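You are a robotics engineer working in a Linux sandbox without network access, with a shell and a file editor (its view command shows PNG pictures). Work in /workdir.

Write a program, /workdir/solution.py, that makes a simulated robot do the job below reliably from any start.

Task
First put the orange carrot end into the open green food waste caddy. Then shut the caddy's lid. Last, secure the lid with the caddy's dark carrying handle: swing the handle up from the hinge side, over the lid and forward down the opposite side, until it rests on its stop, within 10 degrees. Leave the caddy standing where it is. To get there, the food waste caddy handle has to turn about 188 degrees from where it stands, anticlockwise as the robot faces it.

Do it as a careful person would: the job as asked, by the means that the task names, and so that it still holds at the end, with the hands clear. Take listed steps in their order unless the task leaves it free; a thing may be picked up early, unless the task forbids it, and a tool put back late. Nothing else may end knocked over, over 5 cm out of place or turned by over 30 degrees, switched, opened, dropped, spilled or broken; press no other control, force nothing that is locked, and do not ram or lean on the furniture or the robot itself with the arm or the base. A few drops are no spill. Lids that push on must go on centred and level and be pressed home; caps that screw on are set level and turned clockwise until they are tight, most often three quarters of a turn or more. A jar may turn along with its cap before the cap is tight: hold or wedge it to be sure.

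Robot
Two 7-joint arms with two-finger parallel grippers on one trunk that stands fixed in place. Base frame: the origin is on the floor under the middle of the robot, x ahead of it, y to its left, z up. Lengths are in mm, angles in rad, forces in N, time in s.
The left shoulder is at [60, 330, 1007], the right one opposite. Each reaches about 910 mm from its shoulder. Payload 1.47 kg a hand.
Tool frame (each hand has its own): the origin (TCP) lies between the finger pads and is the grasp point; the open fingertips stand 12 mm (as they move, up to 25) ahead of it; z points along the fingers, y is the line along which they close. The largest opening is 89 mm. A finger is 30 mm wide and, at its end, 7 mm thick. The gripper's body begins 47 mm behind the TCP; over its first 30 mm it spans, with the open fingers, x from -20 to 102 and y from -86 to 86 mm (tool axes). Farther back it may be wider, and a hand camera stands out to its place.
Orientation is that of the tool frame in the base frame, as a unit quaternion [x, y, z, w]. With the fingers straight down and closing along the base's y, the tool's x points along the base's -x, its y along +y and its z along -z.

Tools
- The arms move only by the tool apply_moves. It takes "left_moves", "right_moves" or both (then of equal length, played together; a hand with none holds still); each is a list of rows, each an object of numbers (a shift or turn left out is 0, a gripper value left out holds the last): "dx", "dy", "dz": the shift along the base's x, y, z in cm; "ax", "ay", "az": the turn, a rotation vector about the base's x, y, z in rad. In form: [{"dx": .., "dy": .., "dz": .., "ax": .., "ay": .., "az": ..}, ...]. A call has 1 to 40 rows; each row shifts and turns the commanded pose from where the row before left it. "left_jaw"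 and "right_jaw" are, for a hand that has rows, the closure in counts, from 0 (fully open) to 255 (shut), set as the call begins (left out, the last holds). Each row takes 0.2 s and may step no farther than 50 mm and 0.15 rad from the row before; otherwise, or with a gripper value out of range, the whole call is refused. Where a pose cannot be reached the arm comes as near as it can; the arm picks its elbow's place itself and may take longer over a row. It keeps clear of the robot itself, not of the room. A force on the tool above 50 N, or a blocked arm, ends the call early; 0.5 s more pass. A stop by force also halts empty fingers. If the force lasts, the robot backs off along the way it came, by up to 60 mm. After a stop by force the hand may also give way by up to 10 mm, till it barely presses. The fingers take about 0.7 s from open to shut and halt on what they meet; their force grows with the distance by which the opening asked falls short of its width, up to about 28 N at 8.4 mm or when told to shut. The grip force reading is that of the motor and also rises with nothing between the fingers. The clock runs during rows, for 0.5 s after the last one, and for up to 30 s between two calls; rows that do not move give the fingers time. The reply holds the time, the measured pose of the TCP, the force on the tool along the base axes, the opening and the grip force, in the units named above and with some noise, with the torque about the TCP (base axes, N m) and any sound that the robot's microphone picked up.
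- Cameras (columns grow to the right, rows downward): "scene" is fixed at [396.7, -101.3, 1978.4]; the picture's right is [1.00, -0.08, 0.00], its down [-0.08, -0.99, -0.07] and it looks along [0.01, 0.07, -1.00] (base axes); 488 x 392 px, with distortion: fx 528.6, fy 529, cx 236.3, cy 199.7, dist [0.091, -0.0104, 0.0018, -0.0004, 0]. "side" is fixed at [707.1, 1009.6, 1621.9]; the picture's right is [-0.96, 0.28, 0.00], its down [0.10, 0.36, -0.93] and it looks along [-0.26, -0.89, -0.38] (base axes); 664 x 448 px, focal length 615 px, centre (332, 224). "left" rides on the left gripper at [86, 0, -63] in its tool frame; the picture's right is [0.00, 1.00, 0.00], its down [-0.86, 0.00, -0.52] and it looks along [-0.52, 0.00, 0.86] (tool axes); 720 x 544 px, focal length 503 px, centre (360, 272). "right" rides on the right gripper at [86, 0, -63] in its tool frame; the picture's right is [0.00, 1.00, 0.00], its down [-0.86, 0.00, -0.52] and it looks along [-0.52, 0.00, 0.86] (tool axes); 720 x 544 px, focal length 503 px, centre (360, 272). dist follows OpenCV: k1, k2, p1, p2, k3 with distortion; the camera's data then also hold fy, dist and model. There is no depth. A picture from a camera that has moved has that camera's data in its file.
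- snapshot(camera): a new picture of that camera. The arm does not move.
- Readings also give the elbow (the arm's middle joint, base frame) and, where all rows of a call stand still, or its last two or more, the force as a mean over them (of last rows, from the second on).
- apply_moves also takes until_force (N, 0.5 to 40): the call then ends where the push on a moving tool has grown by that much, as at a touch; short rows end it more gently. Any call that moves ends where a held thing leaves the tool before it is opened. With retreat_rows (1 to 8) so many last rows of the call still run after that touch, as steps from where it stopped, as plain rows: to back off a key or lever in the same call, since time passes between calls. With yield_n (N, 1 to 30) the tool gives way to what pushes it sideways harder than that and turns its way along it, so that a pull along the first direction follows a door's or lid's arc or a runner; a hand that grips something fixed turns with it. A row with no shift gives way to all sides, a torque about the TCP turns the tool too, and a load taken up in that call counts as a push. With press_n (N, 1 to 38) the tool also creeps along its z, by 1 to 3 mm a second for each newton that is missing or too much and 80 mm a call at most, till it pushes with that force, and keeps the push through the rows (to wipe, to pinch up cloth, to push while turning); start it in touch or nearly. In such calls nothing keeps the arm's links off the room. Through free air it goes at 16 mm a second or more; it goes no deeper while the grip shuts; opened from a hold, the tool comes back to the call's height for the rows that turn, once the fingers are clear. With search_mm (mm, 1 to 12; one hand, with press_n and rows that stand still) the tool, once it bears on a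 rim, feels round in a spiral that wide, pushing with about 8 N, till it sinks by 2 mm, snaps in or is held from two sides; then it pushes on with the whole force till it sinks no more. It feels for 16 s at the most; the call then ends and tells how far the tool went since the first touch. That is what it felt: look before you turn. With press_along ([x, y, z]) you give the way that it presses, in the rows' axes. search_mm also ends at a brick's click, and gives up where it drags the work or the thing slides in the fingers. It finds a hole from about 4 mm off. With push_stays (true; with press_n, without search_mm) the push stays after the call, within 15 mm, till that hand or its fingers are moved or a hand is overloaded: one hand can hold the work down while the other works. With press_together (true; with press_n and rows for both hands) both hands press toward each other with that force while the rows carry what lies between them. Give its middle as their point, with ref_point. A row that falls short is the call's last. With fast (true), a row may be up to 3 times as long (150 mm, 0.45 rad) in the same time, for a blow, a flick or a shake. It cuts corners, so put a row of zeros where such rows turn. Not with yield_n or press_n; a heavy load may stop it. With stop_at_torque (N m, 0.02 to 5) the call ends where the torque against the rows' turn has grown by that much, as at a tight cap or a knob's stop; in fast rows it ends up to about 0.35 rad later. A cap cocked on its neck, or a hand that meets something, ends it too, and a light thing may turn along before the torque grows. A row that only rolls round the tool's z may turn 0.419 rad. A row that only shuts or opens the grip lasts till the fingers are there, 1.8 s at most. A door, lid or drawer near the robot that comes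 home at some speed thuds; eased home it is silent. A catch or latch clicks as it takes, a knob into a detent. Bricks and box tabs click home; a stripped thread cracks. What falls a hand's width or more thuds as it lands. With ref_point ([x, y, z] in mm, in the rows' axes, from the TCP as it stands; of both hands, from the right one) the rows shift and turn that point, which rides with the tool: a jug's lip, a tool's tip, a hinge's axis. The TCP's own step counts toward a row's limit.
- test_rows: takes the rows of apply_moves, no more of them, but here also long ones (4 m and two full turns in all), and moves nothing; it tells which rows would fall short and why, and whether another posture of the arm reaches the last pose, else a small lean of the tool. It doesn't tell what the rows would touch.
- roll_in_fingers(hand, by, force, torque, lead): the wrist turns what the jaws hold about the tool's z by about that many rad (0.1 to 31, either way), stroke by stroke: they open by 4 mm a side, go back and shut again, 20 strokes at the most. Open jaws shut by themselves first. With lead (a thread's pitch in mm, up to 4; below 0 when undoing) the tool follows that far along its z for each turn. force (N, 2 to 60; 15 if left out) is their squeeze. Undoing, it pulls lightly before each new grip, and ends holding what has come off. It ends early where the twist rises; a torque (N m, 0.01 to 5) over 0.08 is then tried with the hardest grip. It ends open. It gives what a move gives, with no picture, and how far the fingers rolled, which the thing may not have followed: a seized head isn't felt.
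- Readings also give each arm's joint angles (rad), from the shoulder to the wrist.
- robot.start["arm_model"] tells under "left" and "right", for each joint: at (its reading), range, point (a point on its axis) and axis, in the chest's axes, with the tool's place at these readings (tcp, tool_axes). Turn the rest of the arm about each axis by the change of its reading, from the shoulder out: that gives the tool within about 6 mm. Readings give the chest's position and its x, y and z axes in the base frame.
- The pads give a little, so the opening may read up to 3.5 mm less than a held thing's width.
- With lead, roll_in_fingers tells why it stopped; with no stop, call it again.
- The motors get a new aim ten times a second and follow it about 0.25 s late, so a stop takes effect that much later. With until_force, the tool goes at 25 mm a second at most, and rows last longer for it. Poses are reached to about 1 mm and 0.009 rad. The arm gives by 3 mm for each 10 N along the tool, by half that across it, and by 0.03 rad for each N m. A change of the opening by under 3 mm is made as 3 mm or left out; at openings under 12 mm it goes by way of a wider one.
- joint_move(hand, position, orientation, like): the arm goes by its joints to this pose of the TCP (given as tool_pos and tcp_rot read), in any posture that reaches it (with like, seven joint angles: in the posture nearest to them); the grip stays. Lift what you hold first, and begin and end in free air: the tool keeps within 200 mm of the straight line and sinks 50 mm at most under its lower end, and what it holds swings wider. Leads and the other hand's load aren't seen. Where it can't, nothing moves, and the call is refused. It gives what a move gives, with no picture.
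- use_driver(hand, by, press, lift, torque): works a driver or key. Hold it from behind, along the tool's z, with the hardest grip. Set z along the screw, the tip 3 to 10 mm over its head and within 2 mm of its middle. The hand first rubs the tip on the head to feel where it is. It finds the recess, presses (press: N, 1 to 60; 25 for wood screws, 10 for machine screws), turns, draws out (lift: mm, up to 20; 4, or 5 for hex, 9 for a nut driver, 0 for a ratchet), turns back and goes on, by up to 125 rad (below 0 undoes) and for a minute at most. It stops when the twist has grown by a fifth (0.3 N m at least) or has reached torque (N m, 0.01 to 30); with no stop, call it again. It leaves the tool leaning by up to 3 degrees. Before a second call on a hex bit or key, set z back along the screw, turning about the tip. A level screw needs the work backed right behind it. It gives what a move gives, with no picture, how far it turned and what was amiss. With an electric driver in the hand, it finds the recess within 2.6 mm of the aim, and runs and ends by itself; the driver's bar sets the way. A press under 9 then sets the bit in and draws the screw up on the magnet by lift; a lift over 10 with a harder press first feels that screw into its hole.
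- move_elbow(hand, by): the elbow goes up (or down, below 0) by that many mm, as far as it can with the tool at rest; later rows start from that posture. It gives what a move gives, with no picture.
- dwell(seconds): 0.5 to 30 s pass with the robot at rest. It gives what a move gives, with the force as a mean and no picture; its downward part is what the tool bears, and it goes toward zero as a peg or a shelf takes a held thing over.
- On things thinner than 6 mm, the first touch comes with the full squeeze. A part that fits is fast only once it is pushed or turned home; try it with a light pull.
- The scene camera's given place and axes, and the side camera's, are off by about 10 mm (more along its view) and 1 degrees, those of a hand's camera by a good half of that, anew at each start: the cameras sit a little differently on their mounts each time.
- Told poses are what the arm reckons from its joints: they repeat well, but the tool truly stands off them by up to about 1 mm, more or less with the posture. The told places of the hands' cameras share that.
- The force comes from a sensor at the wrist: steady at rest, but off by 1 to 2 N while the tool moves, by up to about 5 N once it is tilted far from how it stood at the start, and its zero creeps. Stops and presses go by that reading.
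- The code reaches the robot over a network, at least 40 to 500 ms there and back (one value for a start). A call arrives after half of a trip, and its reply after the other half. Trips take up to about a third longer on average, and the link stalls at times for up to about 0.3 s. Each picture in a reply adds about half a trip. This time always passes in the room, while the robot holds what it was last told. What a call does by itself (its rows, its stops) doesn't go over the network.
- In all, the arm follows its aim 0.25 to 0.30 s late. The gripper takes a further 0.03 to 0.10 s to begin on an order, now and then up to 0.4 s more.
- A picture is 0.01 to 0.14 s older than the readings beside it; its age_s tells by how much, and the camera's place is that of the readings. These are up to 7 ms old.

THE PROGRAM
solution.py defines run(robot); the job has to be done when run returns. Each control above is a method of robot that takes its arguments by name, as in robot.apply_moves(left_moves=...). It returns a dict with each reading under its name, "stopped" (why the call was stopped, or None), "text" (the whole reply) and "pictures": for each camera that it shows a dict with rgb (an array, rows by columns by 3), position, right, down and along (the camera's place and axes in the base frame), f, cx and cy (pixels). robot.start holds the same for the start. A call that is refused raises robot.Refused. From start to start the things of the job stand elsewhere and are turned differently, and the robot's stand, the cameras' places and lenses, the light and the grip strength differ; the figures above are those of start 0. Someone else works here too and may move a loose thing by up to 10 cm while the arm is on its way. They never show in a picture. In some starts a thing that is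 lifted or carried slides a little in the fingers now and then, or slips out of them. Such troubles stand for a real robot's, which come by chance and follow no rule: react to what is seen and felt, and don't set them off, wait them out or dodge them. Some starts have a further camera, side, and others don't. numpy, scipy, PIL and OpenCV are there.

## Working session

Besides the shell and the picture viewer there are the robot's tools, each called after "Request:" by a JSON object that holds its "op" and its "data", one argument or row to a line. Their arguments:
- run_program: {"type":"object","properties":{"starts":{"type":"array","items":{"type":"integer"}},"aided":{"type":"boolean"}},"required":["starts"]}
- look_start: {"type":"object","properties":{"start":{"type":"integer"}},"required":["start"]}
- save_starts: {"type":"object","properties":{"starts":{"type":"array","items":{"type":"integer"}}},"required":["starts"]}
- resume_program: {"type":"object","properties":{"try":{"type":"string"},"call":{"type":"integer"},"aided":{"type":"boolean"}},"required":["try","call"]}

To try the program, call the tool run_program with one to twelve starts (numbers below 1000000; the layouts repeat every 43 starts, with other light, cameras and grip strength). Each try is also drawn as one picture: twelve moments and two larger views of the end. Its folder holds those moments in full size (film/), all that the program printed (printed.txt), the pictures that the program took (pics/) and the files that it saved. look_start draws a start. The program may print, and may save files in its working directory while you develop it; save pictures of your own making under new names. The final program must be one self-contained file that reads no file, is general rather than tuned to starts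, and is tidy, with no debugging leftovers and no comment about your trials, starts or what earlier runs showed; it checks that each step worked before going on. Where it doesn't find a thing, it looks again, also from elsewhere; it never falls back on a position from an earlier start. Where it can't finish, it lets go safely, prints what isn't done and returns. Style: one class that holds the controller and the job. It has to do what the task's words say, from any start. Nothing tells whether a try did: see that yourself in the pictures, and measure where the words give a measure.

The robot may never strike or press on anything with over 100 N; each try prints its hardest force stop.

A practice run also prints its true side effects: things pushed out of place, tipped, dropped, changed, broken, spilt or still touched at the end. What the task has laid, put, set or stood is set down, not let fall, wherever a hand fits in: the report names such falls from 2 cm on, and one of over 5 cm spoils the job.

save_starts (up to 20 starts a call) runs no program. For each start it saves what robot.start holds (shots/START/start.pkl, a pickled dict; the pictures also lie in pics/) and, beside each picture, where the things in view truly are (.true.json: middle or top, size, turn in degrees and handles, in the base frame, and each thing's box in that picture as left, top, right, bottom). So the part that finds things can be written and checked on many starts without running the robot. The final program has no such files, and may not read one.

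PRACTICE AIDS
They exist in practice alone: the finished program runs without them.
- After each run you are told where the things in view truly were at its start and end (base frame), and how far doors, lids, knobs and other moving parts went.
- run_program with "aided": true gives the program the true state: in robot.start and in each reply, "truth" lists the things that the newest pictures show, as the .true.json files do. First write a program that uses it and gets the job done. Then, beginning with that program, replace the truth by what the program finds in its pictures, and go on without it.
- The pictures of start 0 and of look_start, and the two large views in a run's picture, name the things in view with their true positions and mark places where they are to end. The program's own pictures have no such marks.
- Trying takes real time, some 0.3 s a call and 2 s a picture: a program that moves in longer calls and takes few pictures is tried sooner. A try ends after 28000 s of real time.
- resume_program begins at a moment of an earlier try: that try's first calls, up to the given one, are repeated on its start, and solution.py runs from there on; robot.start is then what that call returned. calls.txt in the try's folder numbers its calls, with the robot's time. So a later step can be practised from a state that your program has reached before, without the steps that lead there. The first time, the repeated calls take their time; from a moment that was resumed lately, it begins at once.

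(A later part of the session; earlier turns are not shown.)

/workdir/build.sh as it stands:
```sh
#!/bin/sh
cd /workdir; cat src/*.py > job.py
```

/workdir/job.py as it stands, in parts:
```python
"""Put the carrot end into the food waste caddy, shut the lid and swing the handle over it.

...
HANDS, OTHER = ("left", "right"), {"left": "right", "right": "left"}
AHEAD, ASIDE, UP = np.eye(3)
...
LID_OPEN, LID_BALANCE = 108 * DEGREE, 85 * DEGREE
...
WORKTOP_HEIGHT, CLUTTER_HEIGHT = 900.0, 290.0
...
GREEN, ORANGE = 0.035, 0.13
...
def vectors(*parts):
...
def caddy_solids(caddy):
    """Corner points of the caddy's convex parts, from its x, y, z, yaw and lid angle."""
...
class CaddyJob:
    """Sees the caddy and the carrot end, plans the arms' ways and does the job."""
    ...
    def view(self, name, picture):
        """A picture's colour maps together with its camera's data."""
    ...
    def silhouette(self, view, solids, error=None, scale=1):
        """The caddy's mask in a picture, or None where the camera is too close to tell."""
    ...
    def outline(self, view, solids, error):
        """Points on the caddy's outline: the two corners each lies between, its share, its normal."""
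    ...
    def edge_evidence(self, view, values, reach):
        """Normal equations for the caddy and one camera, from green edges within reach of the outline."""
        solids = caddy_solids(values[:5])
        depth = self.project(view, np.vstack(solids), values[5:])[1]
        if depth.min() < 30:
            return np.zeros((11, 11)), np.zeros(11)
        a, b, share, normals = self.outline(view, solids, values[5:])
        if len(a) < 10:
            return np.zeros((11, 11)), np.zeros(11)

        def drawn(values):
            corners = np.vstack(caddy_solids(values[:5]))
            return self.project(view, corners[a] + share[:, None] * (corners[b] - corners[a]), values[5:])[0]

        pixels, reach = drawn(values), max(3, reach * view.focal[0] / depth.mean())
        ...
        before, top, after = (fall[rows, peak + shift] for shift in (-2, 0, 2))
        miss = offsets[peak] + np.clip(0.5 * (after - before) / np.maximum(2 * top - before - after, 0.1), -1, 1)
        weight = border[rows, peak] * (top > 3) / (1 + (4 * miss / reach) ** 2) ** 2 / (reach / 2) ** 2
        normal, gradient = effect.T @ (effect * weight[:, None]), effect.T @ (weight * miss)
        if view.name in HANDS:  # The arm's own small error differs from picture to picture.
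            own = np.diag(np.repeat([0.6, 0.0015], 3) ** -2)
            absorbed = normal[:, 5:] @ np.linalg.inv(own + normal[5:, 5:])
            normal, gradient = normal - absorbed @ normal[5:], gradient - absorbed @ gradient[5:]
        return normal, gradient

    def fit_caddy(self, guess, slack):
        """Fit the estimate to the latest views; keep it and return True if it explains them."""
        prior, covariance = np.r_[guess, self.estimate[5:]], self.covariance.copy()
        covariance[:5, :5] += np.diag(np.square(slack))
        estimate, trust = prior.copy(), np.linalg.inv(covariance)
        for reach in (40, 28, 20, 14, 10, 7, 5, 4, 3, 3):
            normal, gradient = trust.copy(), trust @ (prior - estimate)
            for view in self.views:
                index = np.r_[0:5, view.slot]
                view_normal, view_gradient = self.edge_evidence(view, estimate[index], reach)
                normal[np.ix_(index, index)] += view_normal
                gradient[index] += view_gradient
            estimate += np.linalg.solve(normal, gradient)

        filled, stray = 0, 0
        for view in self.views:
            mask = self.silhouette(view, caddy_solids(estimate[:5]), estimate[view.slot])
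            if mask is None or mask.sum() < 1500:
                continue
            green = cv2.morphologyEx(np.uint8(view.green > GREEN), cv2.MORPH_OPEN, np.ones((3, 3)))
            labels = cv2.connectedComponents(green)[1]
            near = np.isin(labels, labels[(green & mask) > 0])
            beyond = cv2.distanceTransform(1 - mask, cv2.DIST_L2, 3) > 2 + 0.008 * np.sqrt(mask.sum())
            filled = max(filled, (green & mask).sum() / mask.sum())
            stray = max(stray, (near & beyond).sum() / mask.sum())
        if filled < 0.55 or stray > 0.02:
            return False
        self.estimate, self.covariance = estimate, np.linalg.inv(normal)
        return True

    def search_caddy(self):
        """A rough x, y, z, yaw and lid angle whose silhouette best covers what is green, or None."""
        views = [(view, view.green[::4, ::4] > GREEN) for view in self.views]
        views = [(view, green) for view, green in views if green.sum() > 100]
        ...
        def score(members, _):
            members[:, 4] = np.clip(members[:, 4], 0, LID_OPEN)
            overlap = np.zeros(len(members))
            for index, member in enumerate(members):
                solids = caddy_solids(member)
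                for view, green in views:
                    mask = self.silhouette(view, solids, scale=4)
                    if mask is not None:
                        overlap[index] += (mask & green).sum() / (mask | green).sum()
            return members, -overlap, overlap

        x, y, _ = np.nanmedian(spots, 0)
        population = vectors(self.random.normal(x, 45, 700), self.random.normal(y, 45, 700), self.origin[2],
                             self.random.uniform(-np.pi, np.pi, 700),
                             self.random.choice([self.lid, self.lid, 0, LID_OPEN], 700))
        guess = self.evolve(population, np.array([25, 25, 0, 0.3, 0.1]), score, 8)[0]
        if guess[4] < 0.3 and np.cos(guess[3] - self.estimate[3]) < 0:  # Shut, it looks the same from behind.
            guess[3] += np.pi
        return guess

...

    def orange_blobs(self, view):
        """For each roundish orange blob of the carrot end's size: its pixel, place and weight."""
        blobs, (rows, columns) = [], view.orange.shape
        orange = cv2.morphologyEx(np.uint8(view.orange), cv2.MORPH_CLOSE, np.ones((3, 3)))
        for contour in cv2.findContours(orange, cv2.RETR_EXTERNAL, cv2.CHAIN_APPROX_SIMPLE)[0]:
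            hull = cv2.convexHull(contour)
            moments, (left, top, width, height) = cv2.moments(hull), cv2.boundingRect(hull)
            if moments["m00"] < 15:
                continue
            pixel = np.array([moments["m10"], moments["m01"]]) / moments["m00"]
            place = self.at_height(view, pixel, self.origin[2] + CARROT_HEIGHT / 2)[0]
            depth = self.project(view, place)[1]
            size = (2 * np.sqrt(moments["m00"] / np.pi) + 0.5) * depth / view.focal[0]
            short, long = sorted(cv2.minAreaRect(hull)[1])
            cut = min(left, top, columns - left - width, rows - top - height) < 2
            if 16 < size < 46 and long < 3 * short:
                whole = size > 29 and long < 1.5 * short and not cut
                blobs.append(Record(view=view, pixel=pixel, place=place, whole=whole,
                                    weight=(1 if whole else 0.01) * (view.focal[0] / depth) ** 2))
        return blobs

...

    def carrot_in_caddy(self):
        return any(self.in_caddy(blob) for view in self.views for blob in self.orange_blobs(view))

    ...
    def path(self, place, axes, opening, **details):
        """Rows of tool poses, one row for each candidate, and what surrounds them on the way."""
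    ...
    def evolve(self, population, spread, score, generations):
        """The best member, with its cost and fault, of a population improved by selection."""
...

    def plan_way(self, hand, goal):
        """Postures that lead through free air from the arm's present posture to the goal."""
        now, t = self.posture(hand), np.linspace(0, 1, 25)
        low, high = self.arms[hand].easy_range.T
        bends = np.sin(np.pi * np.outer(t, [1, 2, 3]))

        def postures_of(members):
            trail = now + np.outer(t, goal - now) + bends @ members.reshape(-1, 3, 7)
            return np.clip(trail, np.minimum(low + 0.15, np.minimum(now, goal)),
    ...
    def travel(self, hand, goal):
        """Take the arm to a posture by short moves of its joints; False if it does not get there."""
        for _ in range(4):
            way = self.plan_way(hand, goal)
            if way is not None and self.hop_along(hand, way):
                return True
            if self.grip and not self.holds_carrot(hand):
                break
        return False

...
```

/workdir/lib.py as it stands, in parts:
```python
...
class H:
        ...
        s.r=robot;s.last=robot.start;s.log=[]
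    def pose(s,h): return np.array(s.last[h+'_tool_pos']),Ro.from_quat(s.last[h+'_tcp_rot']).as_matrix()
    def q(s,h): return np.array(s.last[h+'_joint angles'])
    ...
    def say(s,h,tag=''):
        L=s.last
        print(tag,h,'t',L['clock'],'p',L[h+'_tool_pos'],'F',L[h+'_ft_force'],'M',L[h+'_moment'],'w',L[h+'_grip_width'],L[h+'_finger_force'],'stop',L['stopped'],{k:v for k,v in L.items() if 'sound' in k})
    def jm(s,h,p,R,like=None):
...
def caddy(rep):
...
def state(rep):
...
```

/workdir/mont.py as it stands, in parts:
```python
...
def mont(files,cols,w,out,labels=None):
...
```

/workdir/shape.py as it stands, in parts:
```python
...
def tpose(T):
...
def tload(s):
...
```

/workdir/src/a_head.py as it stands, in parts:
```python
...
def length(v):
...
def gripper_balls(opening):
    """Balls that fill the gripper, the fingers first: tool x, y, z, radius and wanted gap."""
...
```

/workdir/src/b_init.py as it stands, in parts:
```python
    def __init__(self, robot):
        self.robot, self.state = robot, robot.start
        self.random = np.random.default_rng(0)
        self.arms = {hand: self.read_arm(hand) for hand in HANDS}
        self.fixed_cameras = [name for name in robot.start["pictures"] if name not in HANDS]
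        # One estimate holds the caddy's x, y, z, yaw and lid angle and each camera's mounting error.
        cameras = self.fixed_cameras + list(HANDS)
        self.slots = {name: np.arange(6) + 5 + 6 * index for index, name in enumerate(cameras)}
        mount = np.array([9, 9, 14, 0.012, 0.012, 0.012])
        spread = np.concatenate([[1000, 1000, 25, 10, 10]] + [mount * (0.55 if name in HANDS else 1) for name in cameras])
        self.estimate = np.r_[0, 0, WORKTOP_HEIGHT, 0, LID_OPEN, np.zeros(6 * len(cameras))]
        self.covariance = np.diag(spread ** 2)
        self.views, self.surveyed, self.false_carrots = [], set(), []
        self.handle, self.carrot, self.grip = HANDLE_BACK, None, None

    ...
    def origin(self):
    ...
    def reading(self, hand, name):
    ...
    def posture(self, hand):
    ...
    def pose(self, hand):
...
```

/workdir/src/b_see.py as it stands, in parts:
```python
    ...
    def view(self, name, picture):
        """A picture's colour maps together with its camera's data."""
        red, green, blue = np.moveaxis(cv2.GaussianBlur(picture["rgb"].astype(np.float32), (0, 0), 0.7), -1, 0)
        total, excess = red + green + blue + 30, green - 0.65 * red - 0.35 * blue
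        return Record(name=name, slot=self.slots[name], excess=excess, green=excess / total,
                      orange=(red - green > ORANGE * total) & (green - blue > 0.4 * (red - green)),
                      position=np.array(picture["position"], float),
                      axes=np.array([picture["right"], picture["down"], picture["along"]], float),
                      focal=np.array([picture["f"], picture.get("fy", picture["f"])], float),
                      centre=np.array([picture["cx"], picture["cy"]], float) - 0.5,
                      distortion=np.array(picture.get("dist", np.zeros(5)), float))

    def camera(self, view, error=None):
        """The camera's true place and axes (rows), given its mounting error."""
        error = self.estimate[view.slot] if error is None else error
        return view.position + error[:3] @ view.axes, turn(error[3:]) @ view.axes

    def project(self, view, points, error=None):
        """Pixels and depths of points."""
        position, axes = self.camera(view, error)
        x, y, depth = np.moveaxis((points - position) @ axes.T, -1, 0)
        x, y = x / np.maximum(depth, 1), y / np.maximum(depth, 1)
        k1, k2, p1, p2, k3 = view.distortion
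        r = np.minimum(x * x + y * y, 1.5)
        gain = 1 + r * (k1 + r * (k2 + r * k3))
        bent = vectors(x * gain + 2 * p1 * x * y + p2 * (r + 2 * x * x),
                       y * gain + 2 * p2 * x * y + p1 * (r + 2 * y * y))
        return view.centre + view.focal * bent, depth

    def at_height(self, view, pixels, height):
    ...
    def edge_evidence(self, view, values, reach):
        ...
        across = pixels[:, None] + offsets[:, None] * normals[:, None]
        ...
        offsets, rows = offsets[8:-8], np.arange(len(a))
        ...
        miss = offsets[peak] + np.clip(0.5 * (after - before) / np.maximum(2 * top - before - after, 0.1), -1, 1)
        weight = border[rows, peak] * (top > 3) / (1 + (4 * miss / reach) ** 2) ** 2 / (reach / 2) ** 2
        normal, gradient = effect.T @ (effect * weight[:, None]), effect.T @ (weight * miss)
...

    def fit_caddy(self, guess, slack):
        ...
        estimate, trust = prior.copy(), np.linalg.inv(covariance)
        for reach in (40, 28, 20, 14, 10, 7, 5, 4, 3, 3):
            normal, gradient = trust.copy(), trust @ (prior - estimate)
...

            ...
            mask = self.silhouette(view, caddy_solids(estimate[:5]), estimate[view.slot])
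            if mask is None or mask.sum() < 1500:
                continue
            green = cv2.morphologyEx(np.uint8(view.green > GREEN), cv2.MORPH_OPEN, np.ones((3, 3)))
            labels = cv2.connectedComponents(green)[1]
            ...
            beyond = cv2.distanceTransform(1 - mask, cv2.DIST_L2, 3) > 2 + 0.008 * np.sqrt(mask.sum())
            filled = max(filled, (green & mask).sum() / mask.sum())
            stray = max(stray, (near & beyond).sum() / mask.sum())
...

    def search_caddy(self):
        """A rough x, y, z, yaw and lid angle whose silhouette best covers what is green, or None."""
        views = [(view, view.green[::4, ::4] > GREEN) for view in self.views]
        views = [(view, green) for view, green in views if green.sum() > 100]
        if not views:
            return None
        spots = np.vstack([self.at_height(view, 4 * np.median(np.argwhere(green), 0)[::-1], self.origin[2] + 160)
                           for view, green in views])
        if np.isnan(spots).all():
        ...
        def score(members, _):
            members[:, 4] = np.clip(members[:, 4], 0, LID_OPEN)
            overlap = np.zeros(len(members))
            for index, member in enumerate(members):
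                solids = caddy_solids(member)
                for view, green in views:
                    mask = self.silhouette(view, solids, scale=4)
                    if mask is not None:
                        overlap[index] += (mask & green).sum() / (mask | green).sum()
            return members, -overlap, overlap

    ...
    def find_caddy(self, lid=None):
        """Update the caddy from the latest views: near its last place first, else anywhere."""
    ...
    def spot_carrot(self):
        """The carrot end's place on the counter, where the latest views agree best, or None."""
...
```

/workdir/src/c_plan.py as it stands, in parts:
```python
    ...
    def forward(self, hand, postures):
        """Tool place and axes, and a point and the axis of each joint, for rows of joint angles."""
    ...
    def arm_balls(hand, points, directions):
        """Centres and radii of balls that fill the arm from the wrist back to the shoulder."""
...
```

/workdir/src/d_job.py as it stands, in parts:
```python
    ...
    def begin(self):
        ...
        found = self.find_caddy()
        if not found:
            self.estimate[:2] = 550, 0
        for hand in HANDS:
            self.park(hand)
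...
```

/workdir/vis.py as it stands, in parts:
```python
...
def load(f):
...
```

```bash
                self.state = self.robot.apply_moves(**{f"{path.hand}_moves": [{"dx": 0.0}] * 8},
                                                    press_n=force, press_along=[0, 0, -1])
                clicked = "click" in self.state["text"]
                if clicked or self.state["stopped"]:
                    break
        self.trace(path, [0], guard=25)
        return self.look(path.hand, lid=0) and self.lid < (2 if clicked else 1) * DEGREE

    def shut_lid(self):
        for _ in range(6):
            if self.lid > 12 * DEGREE:
                hand = self.swing(LID_SWING)
                self.look(hand, lid=2 * DEGREE if hand else None)
            elif self.press_lid():
                return
        raise RuntimeError("the lid does not latch")

    def see_handle(self, hand):
        """Measure the handle's angle, from more places if need be."""
        used = []
        self.look(hand)
        for _ in range(4):
            angle = self.measure_handle()
            if angle is not None:
                self.handle = np.clip(angle, HANDLE_STOP, HANDLE_BACK)
                return
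            self.look_from(hand, self.origin + 150 * UP, (0.5, 1.0), (300, 450), used)
            used.append(self.pose(hand)[1])
        raise RuntimeError("the handle is not to be seen")

    def swing_handle(self):
        for _ in range(5):
            hand = self.swing(HANDLE_SWING)
            if hand:
                self.see_handle(hand)
            if self.handle < HANDLE_STOP + 6 * DEGREE:
                return
        raise RuntimeError("the handle does not reach its stop")

    def withdraw(self):
        """Set back what is still held and take both hands clear."""
        if self.grip:
            hand, self.carrot = self.grip.hand, self.grip.source
            path = self.line_up(self.best_plan([hand], self.pick_path, PICK_BOUNDS))
            if path is not None:
                self.trace(path, slice(0, 4), guard=6)
                self.set_opening(hand, PICK_OPENING)
                self.grip = None
                self.back_out(path, 4)
        for hand in HANDS:
            self.park(hand)

    def run(self):
        steps = [("find the caddy", self.begin), ("put the carrot end into the caddy", self.bin_carrot),
                 ("shut the lid", self.shut_lid), ("swing the handle onto its stop", self.swing_handle)]
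        try:
            while steps:
                steps[0][1]()
                print("Done:", steps.pop(0)[0])
        except (RuntimeError, self.robot.Refused) as trouble:
            print(f"Stopped, as {trouble}. Not done:", "; ".join(name for name, _ in steps))
        try:
            self.withdraw()
        except (RuntimeError, self.robot.Refused) as trouble:
            print(f"The hands are not parked, as {trouble}.")


def run(robot):
    CaddyJob(robot).run()
E
sed -i 's/self.views, self.surveyed = \[\], set()/self.views, self.surveyed, self.false_carrots = [], set(), []/' b_init.py
cd ..; ./build.sh; wc -l job.py
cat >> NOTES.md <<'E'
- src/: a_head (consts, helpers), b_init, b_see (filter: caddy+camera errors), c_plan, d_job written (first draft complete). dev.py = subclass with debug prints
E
python - <<'E'
s=open('/workdir/off.py').read()
s=s.replace("j.origin=ps[:3].copy();j.axes=turn(ps[3]/1000*UP)","j.estimate[:4]=*ps[:3],ps[3]/1000").replace("j.lid=LID_OPEN","j.estimate[4]=LID_OPEN")
open('/workdir/off.py','w').write(s)
E
cat > t.py <<'E'
from off import *
def one(a):
    s,drop=a
    d=pickle.load(open(f'shots/{s}/start.pkl','rb'));T=tload(s);ps=tpose(T)
    if drop:del d['pictures']['side']
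    j=CaddyJob(Record(start=d));t=time.time()
    j.views=[j.view(n,p) for n,p in d['pictures'].items()];ok=j.find_caddy();c=j.spot_carrot()
    car=np.array([t for t in T if t['name']=='carrot end'][0]['centre'])
    h=j.measure_handle()
    return f"{s} {drop} {ok} err {j.origin-ps[:3]} yaw {np.degrees((j.estimate[3]-ps[3]/1000+np.pi)%(2*np.pi)-np.pi):.1f} lid {np.degrees(j.estimate[4]):.1f} sd {np.sqrt(np.diag(j.covariance)[:3]).round()} carrot {None if c is None else (c-car).round()} h {h and round(np.degrees(h))} {time.time()-t:.1f}s"
from multiprocessing import Pool
with Pool(2) as p:
    for r in p.imap(one,[(s,k) for k in(0,1) for s in range(30)]):print(r,flush=True)
E
python t.py
```

```text
1082 job.py
0 0 True err [-7.99  3.63 10.76] yaw -0.1 lid 107.9 sd [4. 4. 5.] carrot [-9.  5. 11.] h 185 2.2s
1 0 True err [-5.11  2.66  6.72] yaw -0.6 lid 108.5 sd [5. 4. 5.] carrot [-6.  4.  7.] h None 2.1s
2 0 True err [-2.18 -1.19  3.11] yaw -0.1 lid 107.8 sd [4. 4. 5.] carrot [-3. -1.  3.] h 185 2.0s
3 0 False err [-548.  -36.    0.] yaw 146.9 lid 108.0 sd [1000. 1000.   25.] carrot [-5. 13.  0.] h None 6.1s
4 0 True err [-3.37 -3.68 -1.02] yaw 0.2 lid 107.9 sd [5. 5. 6.] carrot [-2.  6. -1.] h 188 1.8s
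5 0 True err [ 4.34 -4.01  0.57] yaw 0.0 lid 107.8 sd [5. 4. 5.] carrot [ 4. -3.  1.] h 179 2.1s
6 0 True err [4.18 7.11 1.77] yaw 0.2 lid 108.0 sd [5. 5. 5.] carrot [4. 6. 2.] h 185 1.8s
7 0 True err [-8.18  0.45  7.35] yaw 0.3 lid 107.7 sd [6. 5. 6.] carrot [-8.  2.  7.] h 185 2.0s
8 0 True err [ 0.34 -4.03  2.01] yaw -0.2 lid 107.6 sd [5. 5. 6.] carrot [-3. -2.  2.] h None 1.7s
9 0 True err [-0.83 -4.66 -1.03] yaw -0.1 lid 107.8 sd [4. 4. 5.] carrot [-2. -4. -1.] h 185 2.0s
10 0 True err [-6.89  1.12 -3.17] yaw 0.4 lid 108.1 sd [5. 5. 6.] carrot [ 0.  2. -3.] h 180 1.7s
11 0 True err [-5.65  1.4   2.37] yaw -0.2 lid 108.1 sd [4. 4. 5.] carrot [-8.  2.  2.] h 182 1.9s
12 0 True err [ 2.98  4.2  -4.08] yaw 0.1 lid 107.7 sd [5. 4. 6.] carrot [-1.  4. -4.] h 180 2.0s
13 0 True err [-0.81 -3.22  6.05] yaw -0.1 lid 107.7 sd [5. 4. 5.] carrot [-3. -2.  6.] h 186 2.0s
14 0 True err [ 7.05 -5.58 -0.92] yaw -0.5 lid 108.1 sd [5. 4. 5.] carrot [10. -1. -1.] h None 2.0s
15 0 True err [-0.02 -0.55  5.5 ] yaw -0.1 lid 108.2 sd [5. 5. 6.] carrot [-4. -1.  5.] h 185 3.9s
16 0 True err [-6.5   2.16  2.31] yaw -0.3 lid 107.5 sd [5. 4. 5.] carrot [-10.   6.   2.] h 175 2.0s
17 0 True err [-3.32  3.71 -1.51] yaw -0.5 lid 108.3 sd [5. 4. 5.] carrot [-4.  4. -2.] h 184 2.0s
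18 0 True err [-0.54 -3.76 -9.05] yaw -0.0 lid 107.8 sd [5. 5. 6.] carrot [ 4. -6. -9.] h 181 1.9s
19 0 True err [-0.99 -3.51 -3.59] yaw 0.5 lid 108.1 sd [5. 5. 5.] carrot [-3.  1. -4.] h 185 1.7s
20 0 True err [ 3.25  9.01 -1.09] yaw 0.0 lid 108.5 sd [5. 4. 5.] carrot [ 2.  9. -1.] h None 1.9s
21 0 True err [1.96 1.56 2.76] yaw 0.2 lid 107.9 sd [5. 4. 6.] carrot [3. 4. 3.] h 190 2.0s
22 0 True err [-1.11  0.8   6.26] yaw 0.2 lid 108.2 sd [4. 4. 5.] carrot [-2.  2.  6.] h 185 1.9s
23 0 True err [-0.38 -0.54 -0.63] yaw -0.1 lid 107.5 sd [5. 5. 6.] carrot [-1. -3. -1.] h 186 1.7s
24 0 True err [-4.84  0.02 12.75] yaw 0.1 lid 107.8 sd [5. 4. 5.] carrot [-7.  1. 13.] h 192 1.9s
25 0 True err [-1.04  0.74  1.93] yaw 0.3 lid 107.8 sd [5. 4. 5.] carrot [-4.  3.  2.] h 185 2.0s
26 0 True err [ 2.82  2.74 -3.17] yaw -0.1 lid 107.3 sd [5. 4. 5.] carrot [ 3.  3. -3.] h 185 1.9s
27 0 True err [-4.45 -0.46 -3.23] yaw 0.0 lid 107.9 sd [5. 5. 6.] carrot [-2.  1. -3.] h None 1.9s
28 0 True err [ 5.69 -2.02 -1.52] yaw -0.3 lid 107.3 sd [5. 4. 5.] carrot [ 4. -6. -2.] h None 1.9s
29 0 True err [-5.37 -1.11  5.56] yaw -0.1 lid 107.7 sd [5. 4. 5.] carrot [-8.  1.  6.] h None 1.9s
0 1 True err [-8.85  3.45 11.12] yaw 0.1 lid 107.9 sd [5. 5. 6.] carrot [-11.   4.  11.] h 185 1.5s
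1 1 True err [-6.76  3.23  7.21] yaw -0.5 lid 108.6 sd [5. 4. 6.] carrot [-10.   2.   7.] h 125 1.5s
2 1 True err [-1.64 -1.05  3.36] yaw -0.2 lid 107.7 sd [5. 4. 6.] carrot [-5. -2.  3.] h None 1.6s
3 1 False err [-548.  -36.    0.] yaw 146.9 lid 108.0 sd [1000. 1000.   25.] carrot [-8.  6.  0.] h None 4.9s
4 1 True err [-2.41 -4.25 -1.63] yaw 0.3 lid 108.1 sd [6. 5. 6.] carrot [-2.  8. -2.] h 182 1.3s
5 1 True err [ 5.23 -3.11 -0.69] yaw -0.1 lid 107.7 sd [5. 4. 5.] carrot [ 5. -4. -1.] h 177 1.6s
6 1 True err [ 4.54  8.64 -0.16] yaw 0.3 lid 108.1 sd [6. 5. 6.] carrot [ 5. 10. -0.] h 134 1.3s
7 1 True err [-10.07   0.78   9.39] yaw 0.3 lid 107.4 sd [6. 5. 7.] carrot [-11.  -1.   9.] h 185 3.2s
8 1 True err [ 1.51 -4.86  5.24] yaw 0.0 lid 107.2 sd [6. 5. 7.] carrot [-5. -2.  5.] h 122 1.3s
9 1 True err [-1.67 -5.17  1.89] yaw 0.0 lid 107.7 sd [5. 5. 6.] carrot [-5. -4.  2.] h 133 1.6s
10 1 True err [-6.04  2.12 -5.51] yaw 0.4 lid 108.1 sd [6. 5. 6.] carrot [ 3.  1. -6.] h None 1.3s
11 1 True err [-4.68  2.01  1.92] yaw -0.1 lid 107.9 sd [5. 5. 6.] carrot [-8.  2.  2.] h None 1.6s
12 1 True err [ 3.94  4.16 -5.04] yaw 0.1 lid 107.7 sd [5. 5. 7.] carrot [-1.  4. -5.] h 124 1.7s
13 1 True err [-2.3  -3.04  9.48] yaw -0.6 lid 107.4 sd [5. 5. 6.] carrot [-6. -2.  9.] h None 1.6s
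14 1 True err [ 8.79 -6.12 -1.03] yaw -0.7 lid 108.1 sd [5. 5. 6.] carrot [14. -1. -1.] h 135 1.7s
15 1 True err [-6.01  0.42 13.5 ] yaw 0.6 lid 58.0 sd [6. 5. 7.] carrot [-12.  -0.  14.] h 186 1.7s
16 1 True err [-8.45  4.54  1.58] yaw -0.5 lid 107.5 sd [5. 5. 6.] carrot [-13.   9.   2.] h 133 1.6s
17 1 True err [-3.4   5.99 -1.38] yaw -0.7 lid 108.4 sd [5. 5. 5.] carrot [-4.  5. -1.] h 185 1.6s
18 1 True err [  0.01  -1.84 -10.68] yaw -0.0 lid 107.8 sd [6. 5. 6.] carrot [  6.  -6. -11.] h None 1.6s
19 1 True err [-1.99 -2.09 -2.92] yaw 0.6 lid 108.0 sd [5. 5. 6.] carrot [-4.  1. -3.] h None 1.3s
20 1 True err [ 4.99  9.55 -3.12] yaw -0.0 lid 108.6 sd [6. 5. 6.] carrot [ 3. 10. -3.] h None 1.6s
21 1 True err [2.7  1.76 3.66] yaw 0.1 lid 107.8 sd [5. 5. 7.] carrot [2. 4. 4.] h 191 1.6s
22 1 True err [-0.41  1.07  6.08] yaw 0.1 lid 107.9 sd [5. 4. 6.] carrot [-2.  2.  6.] h 123 1.6s
23 1 True err [-1.48  2.59 -0.9 ] yaw 0.2 lid 107.3 sd [6. 5. 6.] carrot [-1. -5. -1.] h 185 1.3s
24 1 True err [-6.53  1.44 14.54] yaw 0.1 lid 107.8 sd [5. 5. 6.] carrot [-10.   1.  15.] h None 1.6s
25 1 True err [-1.48  1.37  2.53] yaw 0.3 lid 107.8 sd [5. 4. 6.] carrot [-6.  2.  3.] h 184 1.6s
26 1 True err [ 4.24  3.37 -4.74] yaw -0.2 lid 107.1 sd [5. 4. 6.] carrot [ 5.  2. -5.] h 130 1.6s
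27 1 False err [-585.   -8.    0.] yaw 35.9 lid 108.0 sd [1000. 1000.   25.] carrot [-23.  16.   0.] h None 4.7s
28 1 True err [ 7.13 -1.6  -2.57] yaw -0.5 lid 107.3 sd [5. 5. 6.] carrot [ 6. -6. -3.] h 124 1.6s
29 1 True err [-3.51 -0.59  3.7 ] yaw -0.0 lid 107.8 sd [5. 5. 6.] carrot [-8.  0.  4.] h 132 1.6s
```

```bash
cd /workdir; cat > dbg.py <<'E'
from job import *
from mont import mont
def draw(j,view,rgb,est):
    im=rgb[...,::-1].copy();g=(view.green>GREEN).astype(np.uint8)
    cv2.drawContours(im,cv2.findContours(g,cv2.RETR_LIST,cv2.CHAIN_APPROX_NONE)[0],-1,(0,255,255),1)
    cv2.drawContours(im,cv2.findContours(view.orange.astype(np.uint8),cv2.RETR_LIST,cv2.CHAIN_APPROX_NONE)[0],-1,(255,255,0),1)
    m=j.silhouette(view,caddy_solids(est[:5]),est[view.slot])
    if m is not None:cv2.drawContours(im,cv2.findContours(m,cv2.RETR_LIST,cv2.CHAIN_APPROX_NONE)[0],-1,(255,0,255),1)
    return im
E
cat > t.py <<'E'
from off import *
from dbg import *
ims=[]
for s,drop in((3,0),(27,1)):
    d=pickle.load(open(f'shots/{s}/start.pkl','rb'))
    if drop:del d['pictures']['side']
    j=CaddyJob(Record(start=d));j.views=[j.view(n,p) for n,p in d['pictures'].items()];g=j.search_caddy();print(g,tpose(tload(s)))
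    e=j.estimate.copy();e[:5]=g
    ims+=[draw(j,v,d['pictures'][v.name]['rgb'],e) for v in j.views]
mont(ims,4,480,'view/a.png')
E
python t.py
```

```text
[556.5   46.97 900.    -2.57   1.85] [  548.      36.     900.   -2563.81]
[550.1   29.05 900.    -0.93   0.01] [ 585.      8.    900.   -627.24]
```

View /workdir/view/a.png

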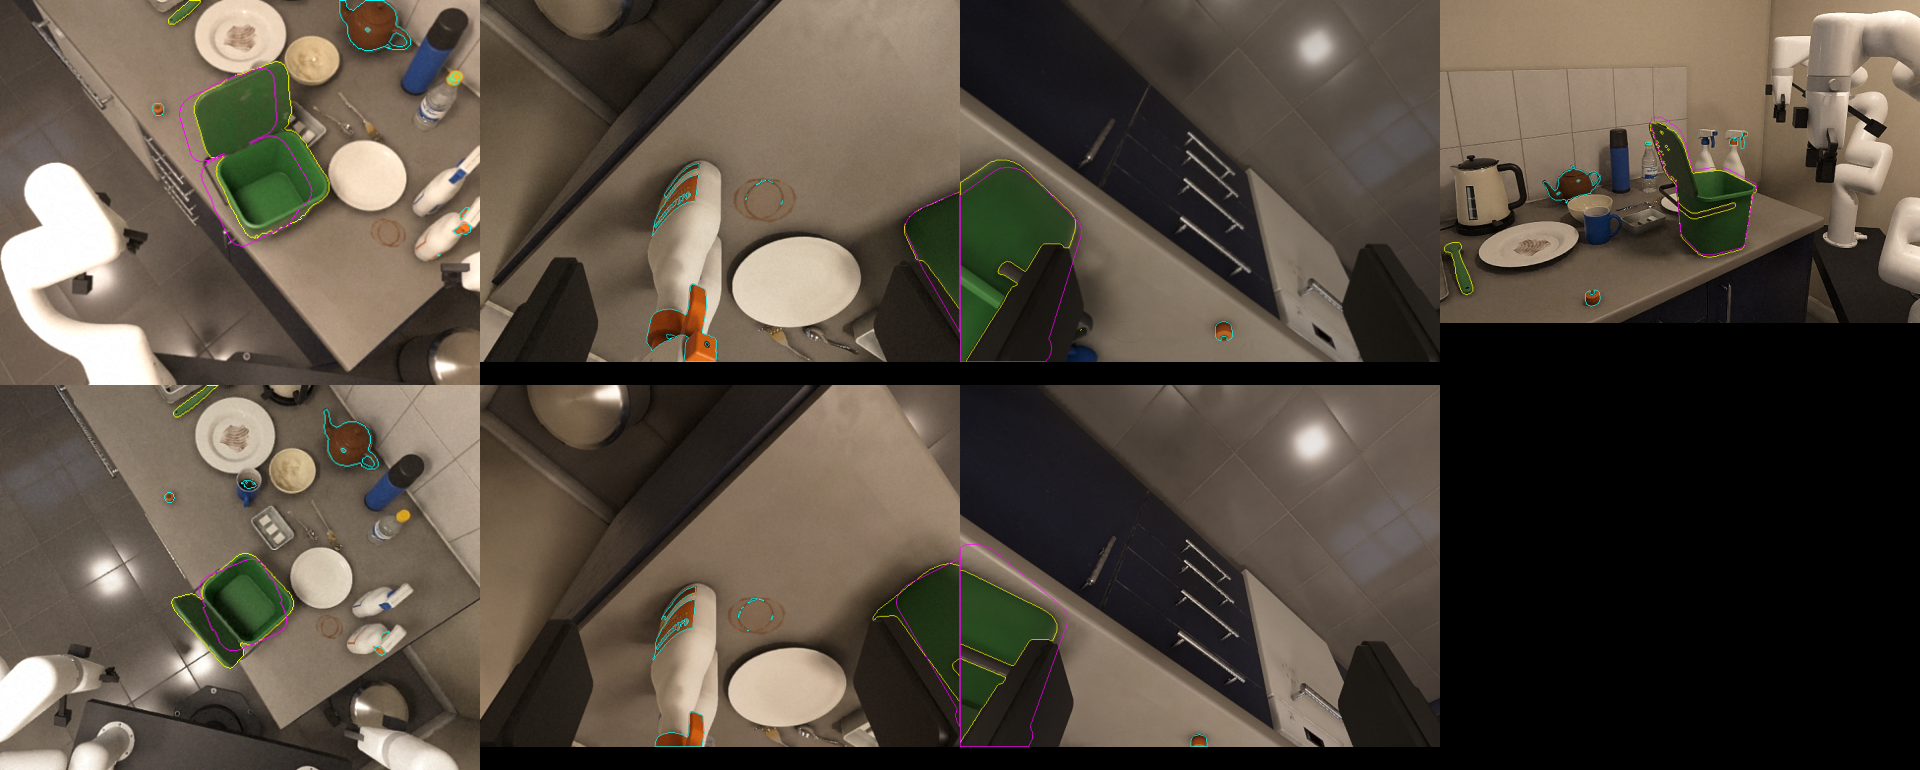

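```bash
cd /workdir; python - <<'E'
s=open('src/b_see.py').read()
s=s.replace("/ (1 + (4 * miss / reach) ** 2) ** 2 / (reach / 2) ** 2","/ (1 + (2.5 * miss / reach) ** 2) / max(1.5, reach / 4) ** 2")
s=s.replace("for reach in (40, 28, 20, 14, 10, 7, 5, 4, 3, 3):","for reach in (60, 45, 32, 22, 15, 10, 7, 5, 3, 2, 2):")
s=s.replace('''            overlap = np.zeros(len(members))
''','''            overlap = -0.08 * np.abs(members[:, 4] - self.lid)
''')
s=s.replace('''                        overlap[index] += (mask & green).sum() / (mask | green).sum()
''','''                        trust = 0.25 if view.name in HANDS else 1
                        overlap[index] += trust * (mask & green).sum() / (mask | green).sum()
''')
open('src/b_see.py','w').write(s)
E
./build.sh; cat > tsee.py <<'E'
from off import *
def one(a):
    s,drop=a
    d=pickle.load(open(f'shots/{s}/start.pkl','rb'));T=tload(s);ps=tpose(T)
    for k in drop:del d['pictures'][k]
    j=CaddyJob(Record(start=d));t=time.time()
    j.views=[j.view(n,p) for n,p in d['pictures'].items()];ok=j.find_caddy();c=j.spot_carrot()
    car=np.array([t for t in T if t['name']=='carrot end'][0]['centre'])
    y=np.degrees((j.estimate[3]-ps[3]/1000+np.pi)%(2*np.pi)-np.pi)
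    if ok and length(j.origin-ps[:3])<30 and abs(y)<3 and abs(np.degrees(j.estimate[4])-108)<3 and c is not None and length(c-car)<35 and time.time()-t<3:return None
    return f"{s} {drop} {ok} err {j.origin-ps[:3]} yaw {y:.1f} lid {np.degrees(j.estimate[4]):.1f} sd {np.sqrt(np.diag(j.covariance)[:3]).round()} carrot {None if c is None else (c-car).round()} {time.time()-t:.1f}s"
from multiprocessing import Pool
with Pool(2) as p:
    for r in p.imap(one,[(s,k) for k in([],['side'],['side','left','right']) for s in range(30)]):
        if r:print(r,flush=True)
E
python tsee.py
```

```text
3 [] False err [-548.  -36.    0.] yaw 146.9 lid 108.0 sd [1000. 1000.   25.] carrot [-5. 13.  0.] 5.9s
7 [] False err [-614.    4.    0.] yaw 35.2 lid 108.0 sd [1000. 1000.   25.] carrot [1. 8. 0.] 5.9s
11 [] False err [-438.   37.    0.] yaw -127.0 lid 108.0 sd [1000. 1000.   25.] carrot [-8. -1.  0.] 5.8s
16 [] False err [-576.  -71.    0.] yaw -53.9 lid 108.0 sd [1000. 1000.   25.] carrot [1. 0. 0.] 6.5s
27 [] False err [-585.   -8.    0.] yaw 35.9 lid 108.0 sd [1000. 1000.   25.] carrot [-1.  0.  0.] 6.3s
3 ['side'] False err [-548.  -36.    0.] yaw 146.9 lid 108.0 sd [1000. 1000.   25.] carrot [-8.  6.  0.] 5.2s
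7 ['side'] False err [-614.    4.    0.] yaw 35.2 lid 108.0 sd [1000. 1000.   25.] carrot [-2.  3.  0.] 5.4s
11 ['side'] False err [-438.   37.    0.] yaw -127.0 lid 108.0 sd [1000. 1000.   25.] carrot [-6. -1.  0.] 4.9s
16 ['side'] False err [-576.  -71.    0.] yaw -53.9 lid 108.0 sd [1000. 1000.   25.] carrot [2. 4. 0.] 5.1s
27 ['side'] False err [-585.   -8.    0.] yaw 35.9 lid 108.0 sd [1000. 1000.   25.] carrot [-23.  16.   0.] 4.9s
26 ['side', 'left', 'right'] True err [ 2.13 30.78 -7.35] yaw -0.6 lid 106.7 sd [13. 13. 12.] carrot [ 6. 33. -7.] 0.8s
```

```bash
cd /workdir; python - <<'E'
s=open('src/b_see.py').read()
s=s.replace('''        return Record(name=name, slot=self.slots[name], excess''','''        view = Record(name=name, slot=self.slots[name], excess''')
s=s.replace('''                      distortion=np.array(picture.get("dist", np.zeros(5)), float))
''','''                      distortion=np.array(picture.get("dist", np.zeros(5)), float))
        view.green[self.robot_mask(view) > 0] = np.nan
        return view

    def robot_mask(self, view):
        """Where in a picture the arms may hide the caddy."""
        mask = np.zeros(view.green.shape, np.uint8)
        farthest = self.project(view, self.origin + 150 * UP)[1] + 100
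        for hand in HANDS:
            place, axes = self.pose(hand)
            gripper = gripper_balls(self.reading(hand, "grip_width"))
            arm, radii = self.arm_balls(hand, *self.forward(hand, self.posture(hand)[None])[2:])
            pixels, depths = self.project(view, np.vstack([place + gripper[:, :3] @ axes.T, arm[0]]))
            margin = 7 + 2 * np.sqrt(self.covariance[view.slot[0], view.slot[0]])
            for pixel, depth, radius in zip(pixels, depths, np.r_[gripper[:, 3], radii] + margin):
                if radius < depth < farthest and np.abs(pixel).max() < 3000:
                    cv2.circle(mask, pixel.astype(int).tolist(), int(radius * view.focal[0] / depth), 1, -1)
        return mask
''')
s=s.replace('''            if mask is None or mask.sum() < 1500:
                continue
''','''            if mask is None or mask[np.isfinite(view.green)].sum() < 1500:
                continue
''')
s=s.replace("filled = max(filled, (green & mask).sum() / mask.sum())","filled = max(filled, (green & mask).sum() / mask[np.isfinite(view.green)].sum())")
s=s.replace('''        views = [(view, view.green[::4, ::4] > GREEN) for view in self.views]
        views = [(view, green) for view, green in views if green.sum() > 100]
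''','''        views = [(view, view.green[::4, ::4] > GREEN, view.green[::4, ::4] <= GREEN) for view in self.views]
        views = [(view, green, other) for view, green, other in views if green.sum() > 100]
''')
s=s.replace("for view, green in views])","for view, green, _ in views])").replace("                for view, green in views:","                for view, green, other in views:")
s=s.replace("/ (mask | green).sum()","/ (green.sum() + (mask & other).sum())")
open('src/b_see.py','w').write(s)
s=open('src/b_init.py').read()
s=s.replace("np.r_[0, 0, WORKTOP_HEIGHT","np.r_[550, 0, WORKTOP_HEIGHT")
open('src/b_init.py','w').write(s)
s=open('src/d_job.py').read()
s=s.replace('''        if not found:
            self.estimate[:2] = 550, 0
''','')
open('src/d_job.py','w').write(s)
E
./build.sh; python tsee.py
```

```text
7 ['side'] True err [-10.66   0.97   9.38] yaw 0.7 lid 107.3 sd [8. 7. 7.] carrot [-9.  0.  9.] 3.3s
20 ['side'] True err [-64.11 -18.68  48.39] yaw 178.9 lid 110.1 sd [11.  6. 10.] carrot [-34.  25.  48.] 1.4s
27 ['side'] True err [-47.46   4.43  25.34] yaw -179.9 lid 94.6 sd [13.  8. 10.] carrot [  2. -47.  25.] 1.7s
26 ['side', 'left', 'right'] True err [ 2.13 30.78 -7.35] yaw -0.6 lid 106.7 sd [13. 13. 12.] carrot [ 6. 33. -7.] 0.9s
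```

```bash
cd /workdir; python - <<'E'
s=open('src/b_see.py').read()
s=s.replace('''        """Normal equations for the caddy and one camera, from green edges within reach of the outline."""''','''        """Normal equations for the caddy and one camera from green edges near the outline, and their fit."""''')
s=s.replace("return np.zeros((11, 11)), np.zeros(11)\n","return np.zeros((11, 11)), np.zeros(11), 0\n")
s=s.replace("        return normal, gradient\n","        return normal, gradient, np.sum((weight > 0) * np.exp(-miss ** 2))\n")
s=s.replace('''    def fit_caddy(self, guess, slack):
        """Fit the estimate to the latest views; keep it and return True if it explains them."""
        prior, covariance = np.r_[guess, self.estimate[5:]], self.covariance.copy()
''','''    def fit_caddy(self, guess, slack):
        """The estimate fitted to the latest views, or None if it does not explain them."""
        prior, covariance = np.r_[guess, self.estimate[5:]], self.covariance.copy()
''')
s=s.replace("normal, gradient = trust.copy(), trust @ (prior - estimate)","normal, gradient, merit = trust.copy(), trust @ (prior - estimate), 0")
s=s.replace("view_normal, view_gradient = self","view_normal, view_gradient, edges = self")
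s=s.replace("                gradient[index] += view_gradient\n","                gradient[index] += view_gradient\n                merit += edges\n")
s=s.replace('''        if filled < 0.55 or stray > 0.02:
            return False
        self.estimate, self.covariance = estimate, np.linalg.inv(normal)
        return True

    def search_caddy(self):
        """A rough x, y, z, yaw and lid angle whose silhouette best covers what is green, or None."""
''','''        if filled < 0.55 or stray > 0.02:
            return None
        merit -= (estimate - prior) @ trust @ (estimate - prior) / 2 + 10 * abs(estimate[4] - self.lid)
        return Record(estimate=estimate, covariance=np.linalg.inv(normal), merit=merit)

    def search_caddy(self, yaw):
        """The x, y, z, yaw (near this one) and lid angle that best cover what is green, or None."""
''')
s=s.replace('''            members[:, 4] = np.clip(members[:, 4], 0, LID_OPEN)
''','''            members[:, 3:] = np.clip(members[:, 3:], [yaw - 0.9, 0], [yaw + 0.9, LID_OPEN])
''')
i=s.index("        population = vectors(self.random.normal(x");j=s.index("    def orange_blobs")
s=s[:i]+'''        population = self.random.normal([x, y, self.origin[2], yaw, 0], [45, 45, 0, 0.5, 0], (250, 5))
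        population[:, 4] = self.random.choice([self.lid, self.lid, 0, LID_OPEN], 250)
        return self.evolve(population, np.array([25, 25, 0, 0.3, 0.1]), score, 5)[0]

    def find_caddy(self, lid=None):
        """Update the caddy from the latest views: near its last place first, else anywhere."""
        guess = np.r_[self.estimate[:4], self.estimate[4] if lid is None else lid]
        fit = self.covariance[0, 0] < 50 ** 2 and self.fit_caddy(guess, [4, 4, 0, 0.04, 0.05])
        if not fit:
            if not self.surveyed:  # A mistaken first sighting must not linger in the cameras' errors.
                self.estimate[2], self.estimate[5:], self.covariance = WORKTOP_HEIGHT, 0, self.first_covariance
            # Shut, the caddy looks the same from behind, so it is sought near its last heading.
            quarters = (0, 1, 2, 3) if guess[4] > 0.3 else (-0.4, 0.4)
            guesses = [self.search_caddy(guess[3] + quarter * np.pi / 2) for quarter in quarters]
            fits = [self.fit_caddy(rough, [40, 40, 0, 0.3, 0.2]) for rough in guesses if rough is not None]
            fit = max(filter(None, fits), key=lambda fit: fit.merit, default=None)
        if fit:
            self.estimate, self.covariance = fit.estimate, fit.covariance
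        return bool(fit)

'''+s[j:]
open('src/b_see.py','w').write(s)
s=open('src/b_init.py').read()
s=s.replace("self.covariance = np.diag(spread ** 2)","self.covariance = self.first_covariance = np.diag(spread ** 2)")
open('src/b_init.py','w').write(s)
E
./build.sh; sed -i 's/time.time()-t<3/time.time()-t<9/' tsee.py; time python tsee.py
cat > dev.py <<'E'
import sys,time,pickle,os
sys.path.insert(0,'/workdir')
import numpy as np, job
from job import *
np.set_printoptions(precision=2,suppress=True,linewidth=220)
def tr(rep,n):
    T=rep.get('truth');T=T['things'] if isinstance(T,dict) else T
    return next((t for t in T or [] if t['name']==n),None)
class Dev(CaddyJob):
    pass
def wrap(name,show):
    f=getattr(CaddyJob,name)
    def g(self,*a,**k):
        t=time.process_time();r=f(self,*a,**k)
        try:m=show(self,r,*a,**k)
        except Exception as e:m=repr(e)
        if m is not None:print(f"[{self.state['clock']:6.1f}] {name} {m} ({time.process_time()-t:.1f}s)",flush=True)
        return r
    setattr(Dev,name,g)
def seen(s,r,*a,**k):
    m=f"{a} {r} o {s.origin} yaw {np.degrees(s.estimate[3]):.1f} lid {np.degrees(s.estimate[4]):.1f} sd {np.sqrt(np.diag(s.covariance)[:3])}"
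    c=tr(s.state,'food waste caddy')
    if c:m+=f" | T {c['centre']} yaw {c['yaw']} lid {(tr(s.state,'food waste caddy lid') or {}).get('now')} h {(tr(s.state,'food waste caddy handle') or {}).get('now')}"
    return m
wrap('look',seen)
wrap('best_plan',lambda s,r,hands,shape,*a,**k:f"{shape.__name__} {r.hand} cost {r.cost:.1f} fault {r.fault:.2f} v {r.values[:6]} q {r.posture}")
wrap('adapt',lambda s,r,p:'ok' if r else 'FAILED')
wrap('hop_along',lambda s,r,h,w:f"{h} {r} dq {np.abs(s.posture(h)-w[-1]).max():.2f} "+('' if r else f"STOP {s.state['stopped']}"))
wrap('plan_way',lambda s,r,h,g:'NO WAY' if r is None else None)
wrap('move',lambda s,r,h,p,*a,**k:f"{h} {r} miss {s.pose(h)[0]-p[-1]} F {s.reading(h,'ft_force')} w {s.reading(h,'grip_width')} stop {s.state['stopped']} {[l for l in s.state['text'].splitlines() if 'heard' in l]}")
wrap('spot_carrot',lambda s,r:f"{r} | T {(tr(s.state,'carrot end') or {}).get('centre')}")
wrap('measure_handle',lambda s,r:f"{r and np.degrees(r)}")
wrap('carrot_in_caddy',lambda s,r:r or None)
wrap('press_lid',lambda s,r:r)
class Spy:
    def __init__(s,r):s.r=r;s.start=r.start;s.Refused=r.Refused
    def __getattr__(s,n):
        f=getattr(s.r,n)
        def g(**k):
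            try:r=f(**k)
            except s.Refused as e:print('   REFUSED',n,e);raise
            h=[l for l in r['text'].splitlines() if 'heard' in l]
            if h or 'press_n' in k:print('   ',n,k.get('press_n',''),h,*([r[x+'_tool_pos'][2] for x in HANDS if x+'_moves' in k]+[r[x+'_ft_force'] for x in HANDS if x+'_moves' in k]))
            return r
        return g
def run(robot):Dev(Spy(robot)).run()
E
cat > solution.py <<'E'
import sys
sys.path.insert(0,'/workdir')
from dev import run
E
```

```text
26 ['side', 'left', 'right'] True err [ 2.14 30.73 -7.33] yaw -0.6 lid 106.7 sd [13. 13. 12.] carrot [ 6. 33. -7.] 2.1s
real	2m35.433s
user	5m6.728s
sys	0m0.513s
```

Request:
{"op": "run_program", "data": {
  "starts": [0],
  "aided": true
}}

```text
start 0: the program ran to its end; ended at 231 s after 103 calls; force stops 0; side effects: none; picture: runs/014_start0/film.png
truly, at the start (base frame, mm): carrot end middle [496.0, 112.0, 912.0], turned -164.0 degrees; food waste caddy middle [499.0, -57.0, 994.0], turned 161.0 degrees; food waste caddy lid middle [457.0, -180.0, 1179.0], turned to 108.0 degrees (shut 0.0, open 108.0); food waste caddy handle middle [469.0, -146.0, 1053.0], turned to -94.0 degrees (shut -94.0, open 94.0); spray bottle trigger middle [724.0, -376.0, 1125.0], turned to -0.0 degrees (shut 0.0, open 20.0)
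truly, at the end (base frame, mm): food waste caddy middle [509.0, -60.0, 994.0], turned 169.0 degrees; food waste caddy lid middle [509.0, -59.0, 1095.0], turned to -0.0 degrees (shut 0.0, open 108.0); food waste caddy handle middle [527.0, 32.0, 1053.0], turned to 94.0 degrees (shut -94.0, open 94.0)
truly, parts that move: food waste caddy lid turns from 0 (shut) to 108 (open) degrees: 108 at the start, -0 to 108 on the way, -0 at the end; food waste caddy handle turns from -94 (shut) to 94 (open) degrees: -94 at the start, -94 to 94 on the way, 94 at the end; spray bottle trigger turns from 0 (shut) to 20 (open) degrees: -0 at the start, -0 to -0 on the way, -0 at the end; limescale spray trigger turns from 0 (shut) to 20 (open) degrees: -0 at the start, -0 to -0 on the way, -0 at the end; top kitchen unit drawer slides from 0 (shut) to 460 (open) mm: 0 at the start, 0 to 0 on the way, 0 at the end; second kitchen unit drawer slides from 0 (shut) to 460 (open) mm: 0 at the start, 0 to 0 on the way, 0 at the end
.0, 994.0] yaw 168.0 lid 108.0 h -94.0 (0.2s)
[ 103.6] spot_carrot [740.07 256.32 912.34] | T [490.0, -73.0, 916.0] (0.0s)
[ 103.6] carrot_in_caddy True (0.0s)
Done: put the carrot end into the caddy
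[ 103.6] best_plan <lambda> right cost 0.3 fault 0.14 v [0.86 0.86 9.86 0.1  0.76 0.36] q [-0.3  -0.83  0.57  1.75  0.01  1.52  0.7 ] (8.1s)
[ 119.1] hop_along right True dq 0.01  (0.0s)
[ 120.3] look ('right',) True o [506.69 -58.71 900.07] yaw 78.5 lid 107.9 sd [0.66 0.57 0.84] | T [508.0, -60.0, 994.0] yaw 168.0 lid 108.0 h -94.0 (0.3s)
[ 120.3] adapt ok (1.1s)
[ 141.4] move right True miss [ 0.22 -0.17 -0.01] F [0.6 0.3 1.2] w 54.8 stop None [] (0.0s)
[ 142.6] look ('right',) True o [506.58 -58.75 899.84] yaw 79.0 lid 2.5 sd [0.66 0.49 0.69] | T [508.0, -60.0, 994.0] yaw 169.0 lid 2.6 h -94.0 (0.3s)
[ 142.6] best_plan press_path left cost 0.2 fault 0.33 v [ 2.46 -0.12  2.25] q [ 0.46  0.43  0.28  0.83 -0.12  1.77 -0.  ] (1.1s)
[ 147.8] hop_along right True dq 0.01  (0.0s)
[ 155.5] hop_along left True dq 0.00  (0.0s)
[ 156.7] look ('left',) True o [506.53 -58.8  899.79] yaw 78.2 lid 2.4 sd [0.63 0.63 0.67] | T [508.0, -60.0, 994.0] yaw 169.0 lid 2.6 h -94.0 (0.3s)
[ 156.7] adapt ok (0.2s)
[ 161.7] move left True miss [-0.19 -0.91 -1.34] F [0.  0.3 0.1] w 0.0 stop None [] (0.0s)
    apply_moves 10 [] 1131.9 [0.2, 0.7, 10.0]
    apply_moves 16 ['heard: click'] 1127.0 [-1.3, 2.8, 15.4]
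[ 169.6] move left False miss [  0.51  -0.81 -12.34] F [ 0.5  0.2 -0.3] w 0.0 stop None [] (0.0s)
[ 170.8] look ('left',) True o [506.65 -58.82 899.8 ] yaw 78.4 lid -0.4 sd [0.62 0.61 0.67] | T [508.0, -60.0, 994.0] yaw 169.0 lid -0.0 h -94.0 (0.4s)
[ 170.8] press_lid True (2.1s)
Done: shut the lid
[ 170.8] best_plan <lambda> right cost 0.5 fault 0.23 v [ 0.78 -0.6  12.99 -0.07  1.9   0.36] q [ 0.41 -0.76  0.79  2.54 -0.71  1.26  0.31] (12.7s)
[ 190.0] hop_along left True dq 0.01  (0.0s)
[ 195.8] hop_along right True dq 0.00  (0.0s)
[ 196.9] look ('right',) True o [506.6  -59.01 899.79] yaw 78.5 lid -0.5 sd [0.63 0.57 0.67] | T [508.0, -60.0, 994.0] yaw 169.0 lid -0.0 h -94.0 (0.3s)
[ 196.9] adapt ok (1.7s)
[ 222.3] move right True miss [ 1.1  -0.2   1.03] F [1.4 0.3 1.1] w 54.8 stop None [] (0.0s)
[ 223.4] look ('right',) True o [507.31 -58.8  899.79] yaw 78.5 lid -0.6 sd [0.63 0.57 0.66] | T [509.0, -60.0, 994.0] yaw 169.0 lid -0.0 h 94.0 (0.2s)
[ 223.4] measure_handle -4.347062386432449 (0.0s)
Done: swing the handle onto its stop
[ 231.3] hop_along right True dq 0.01  (0.0s)
```

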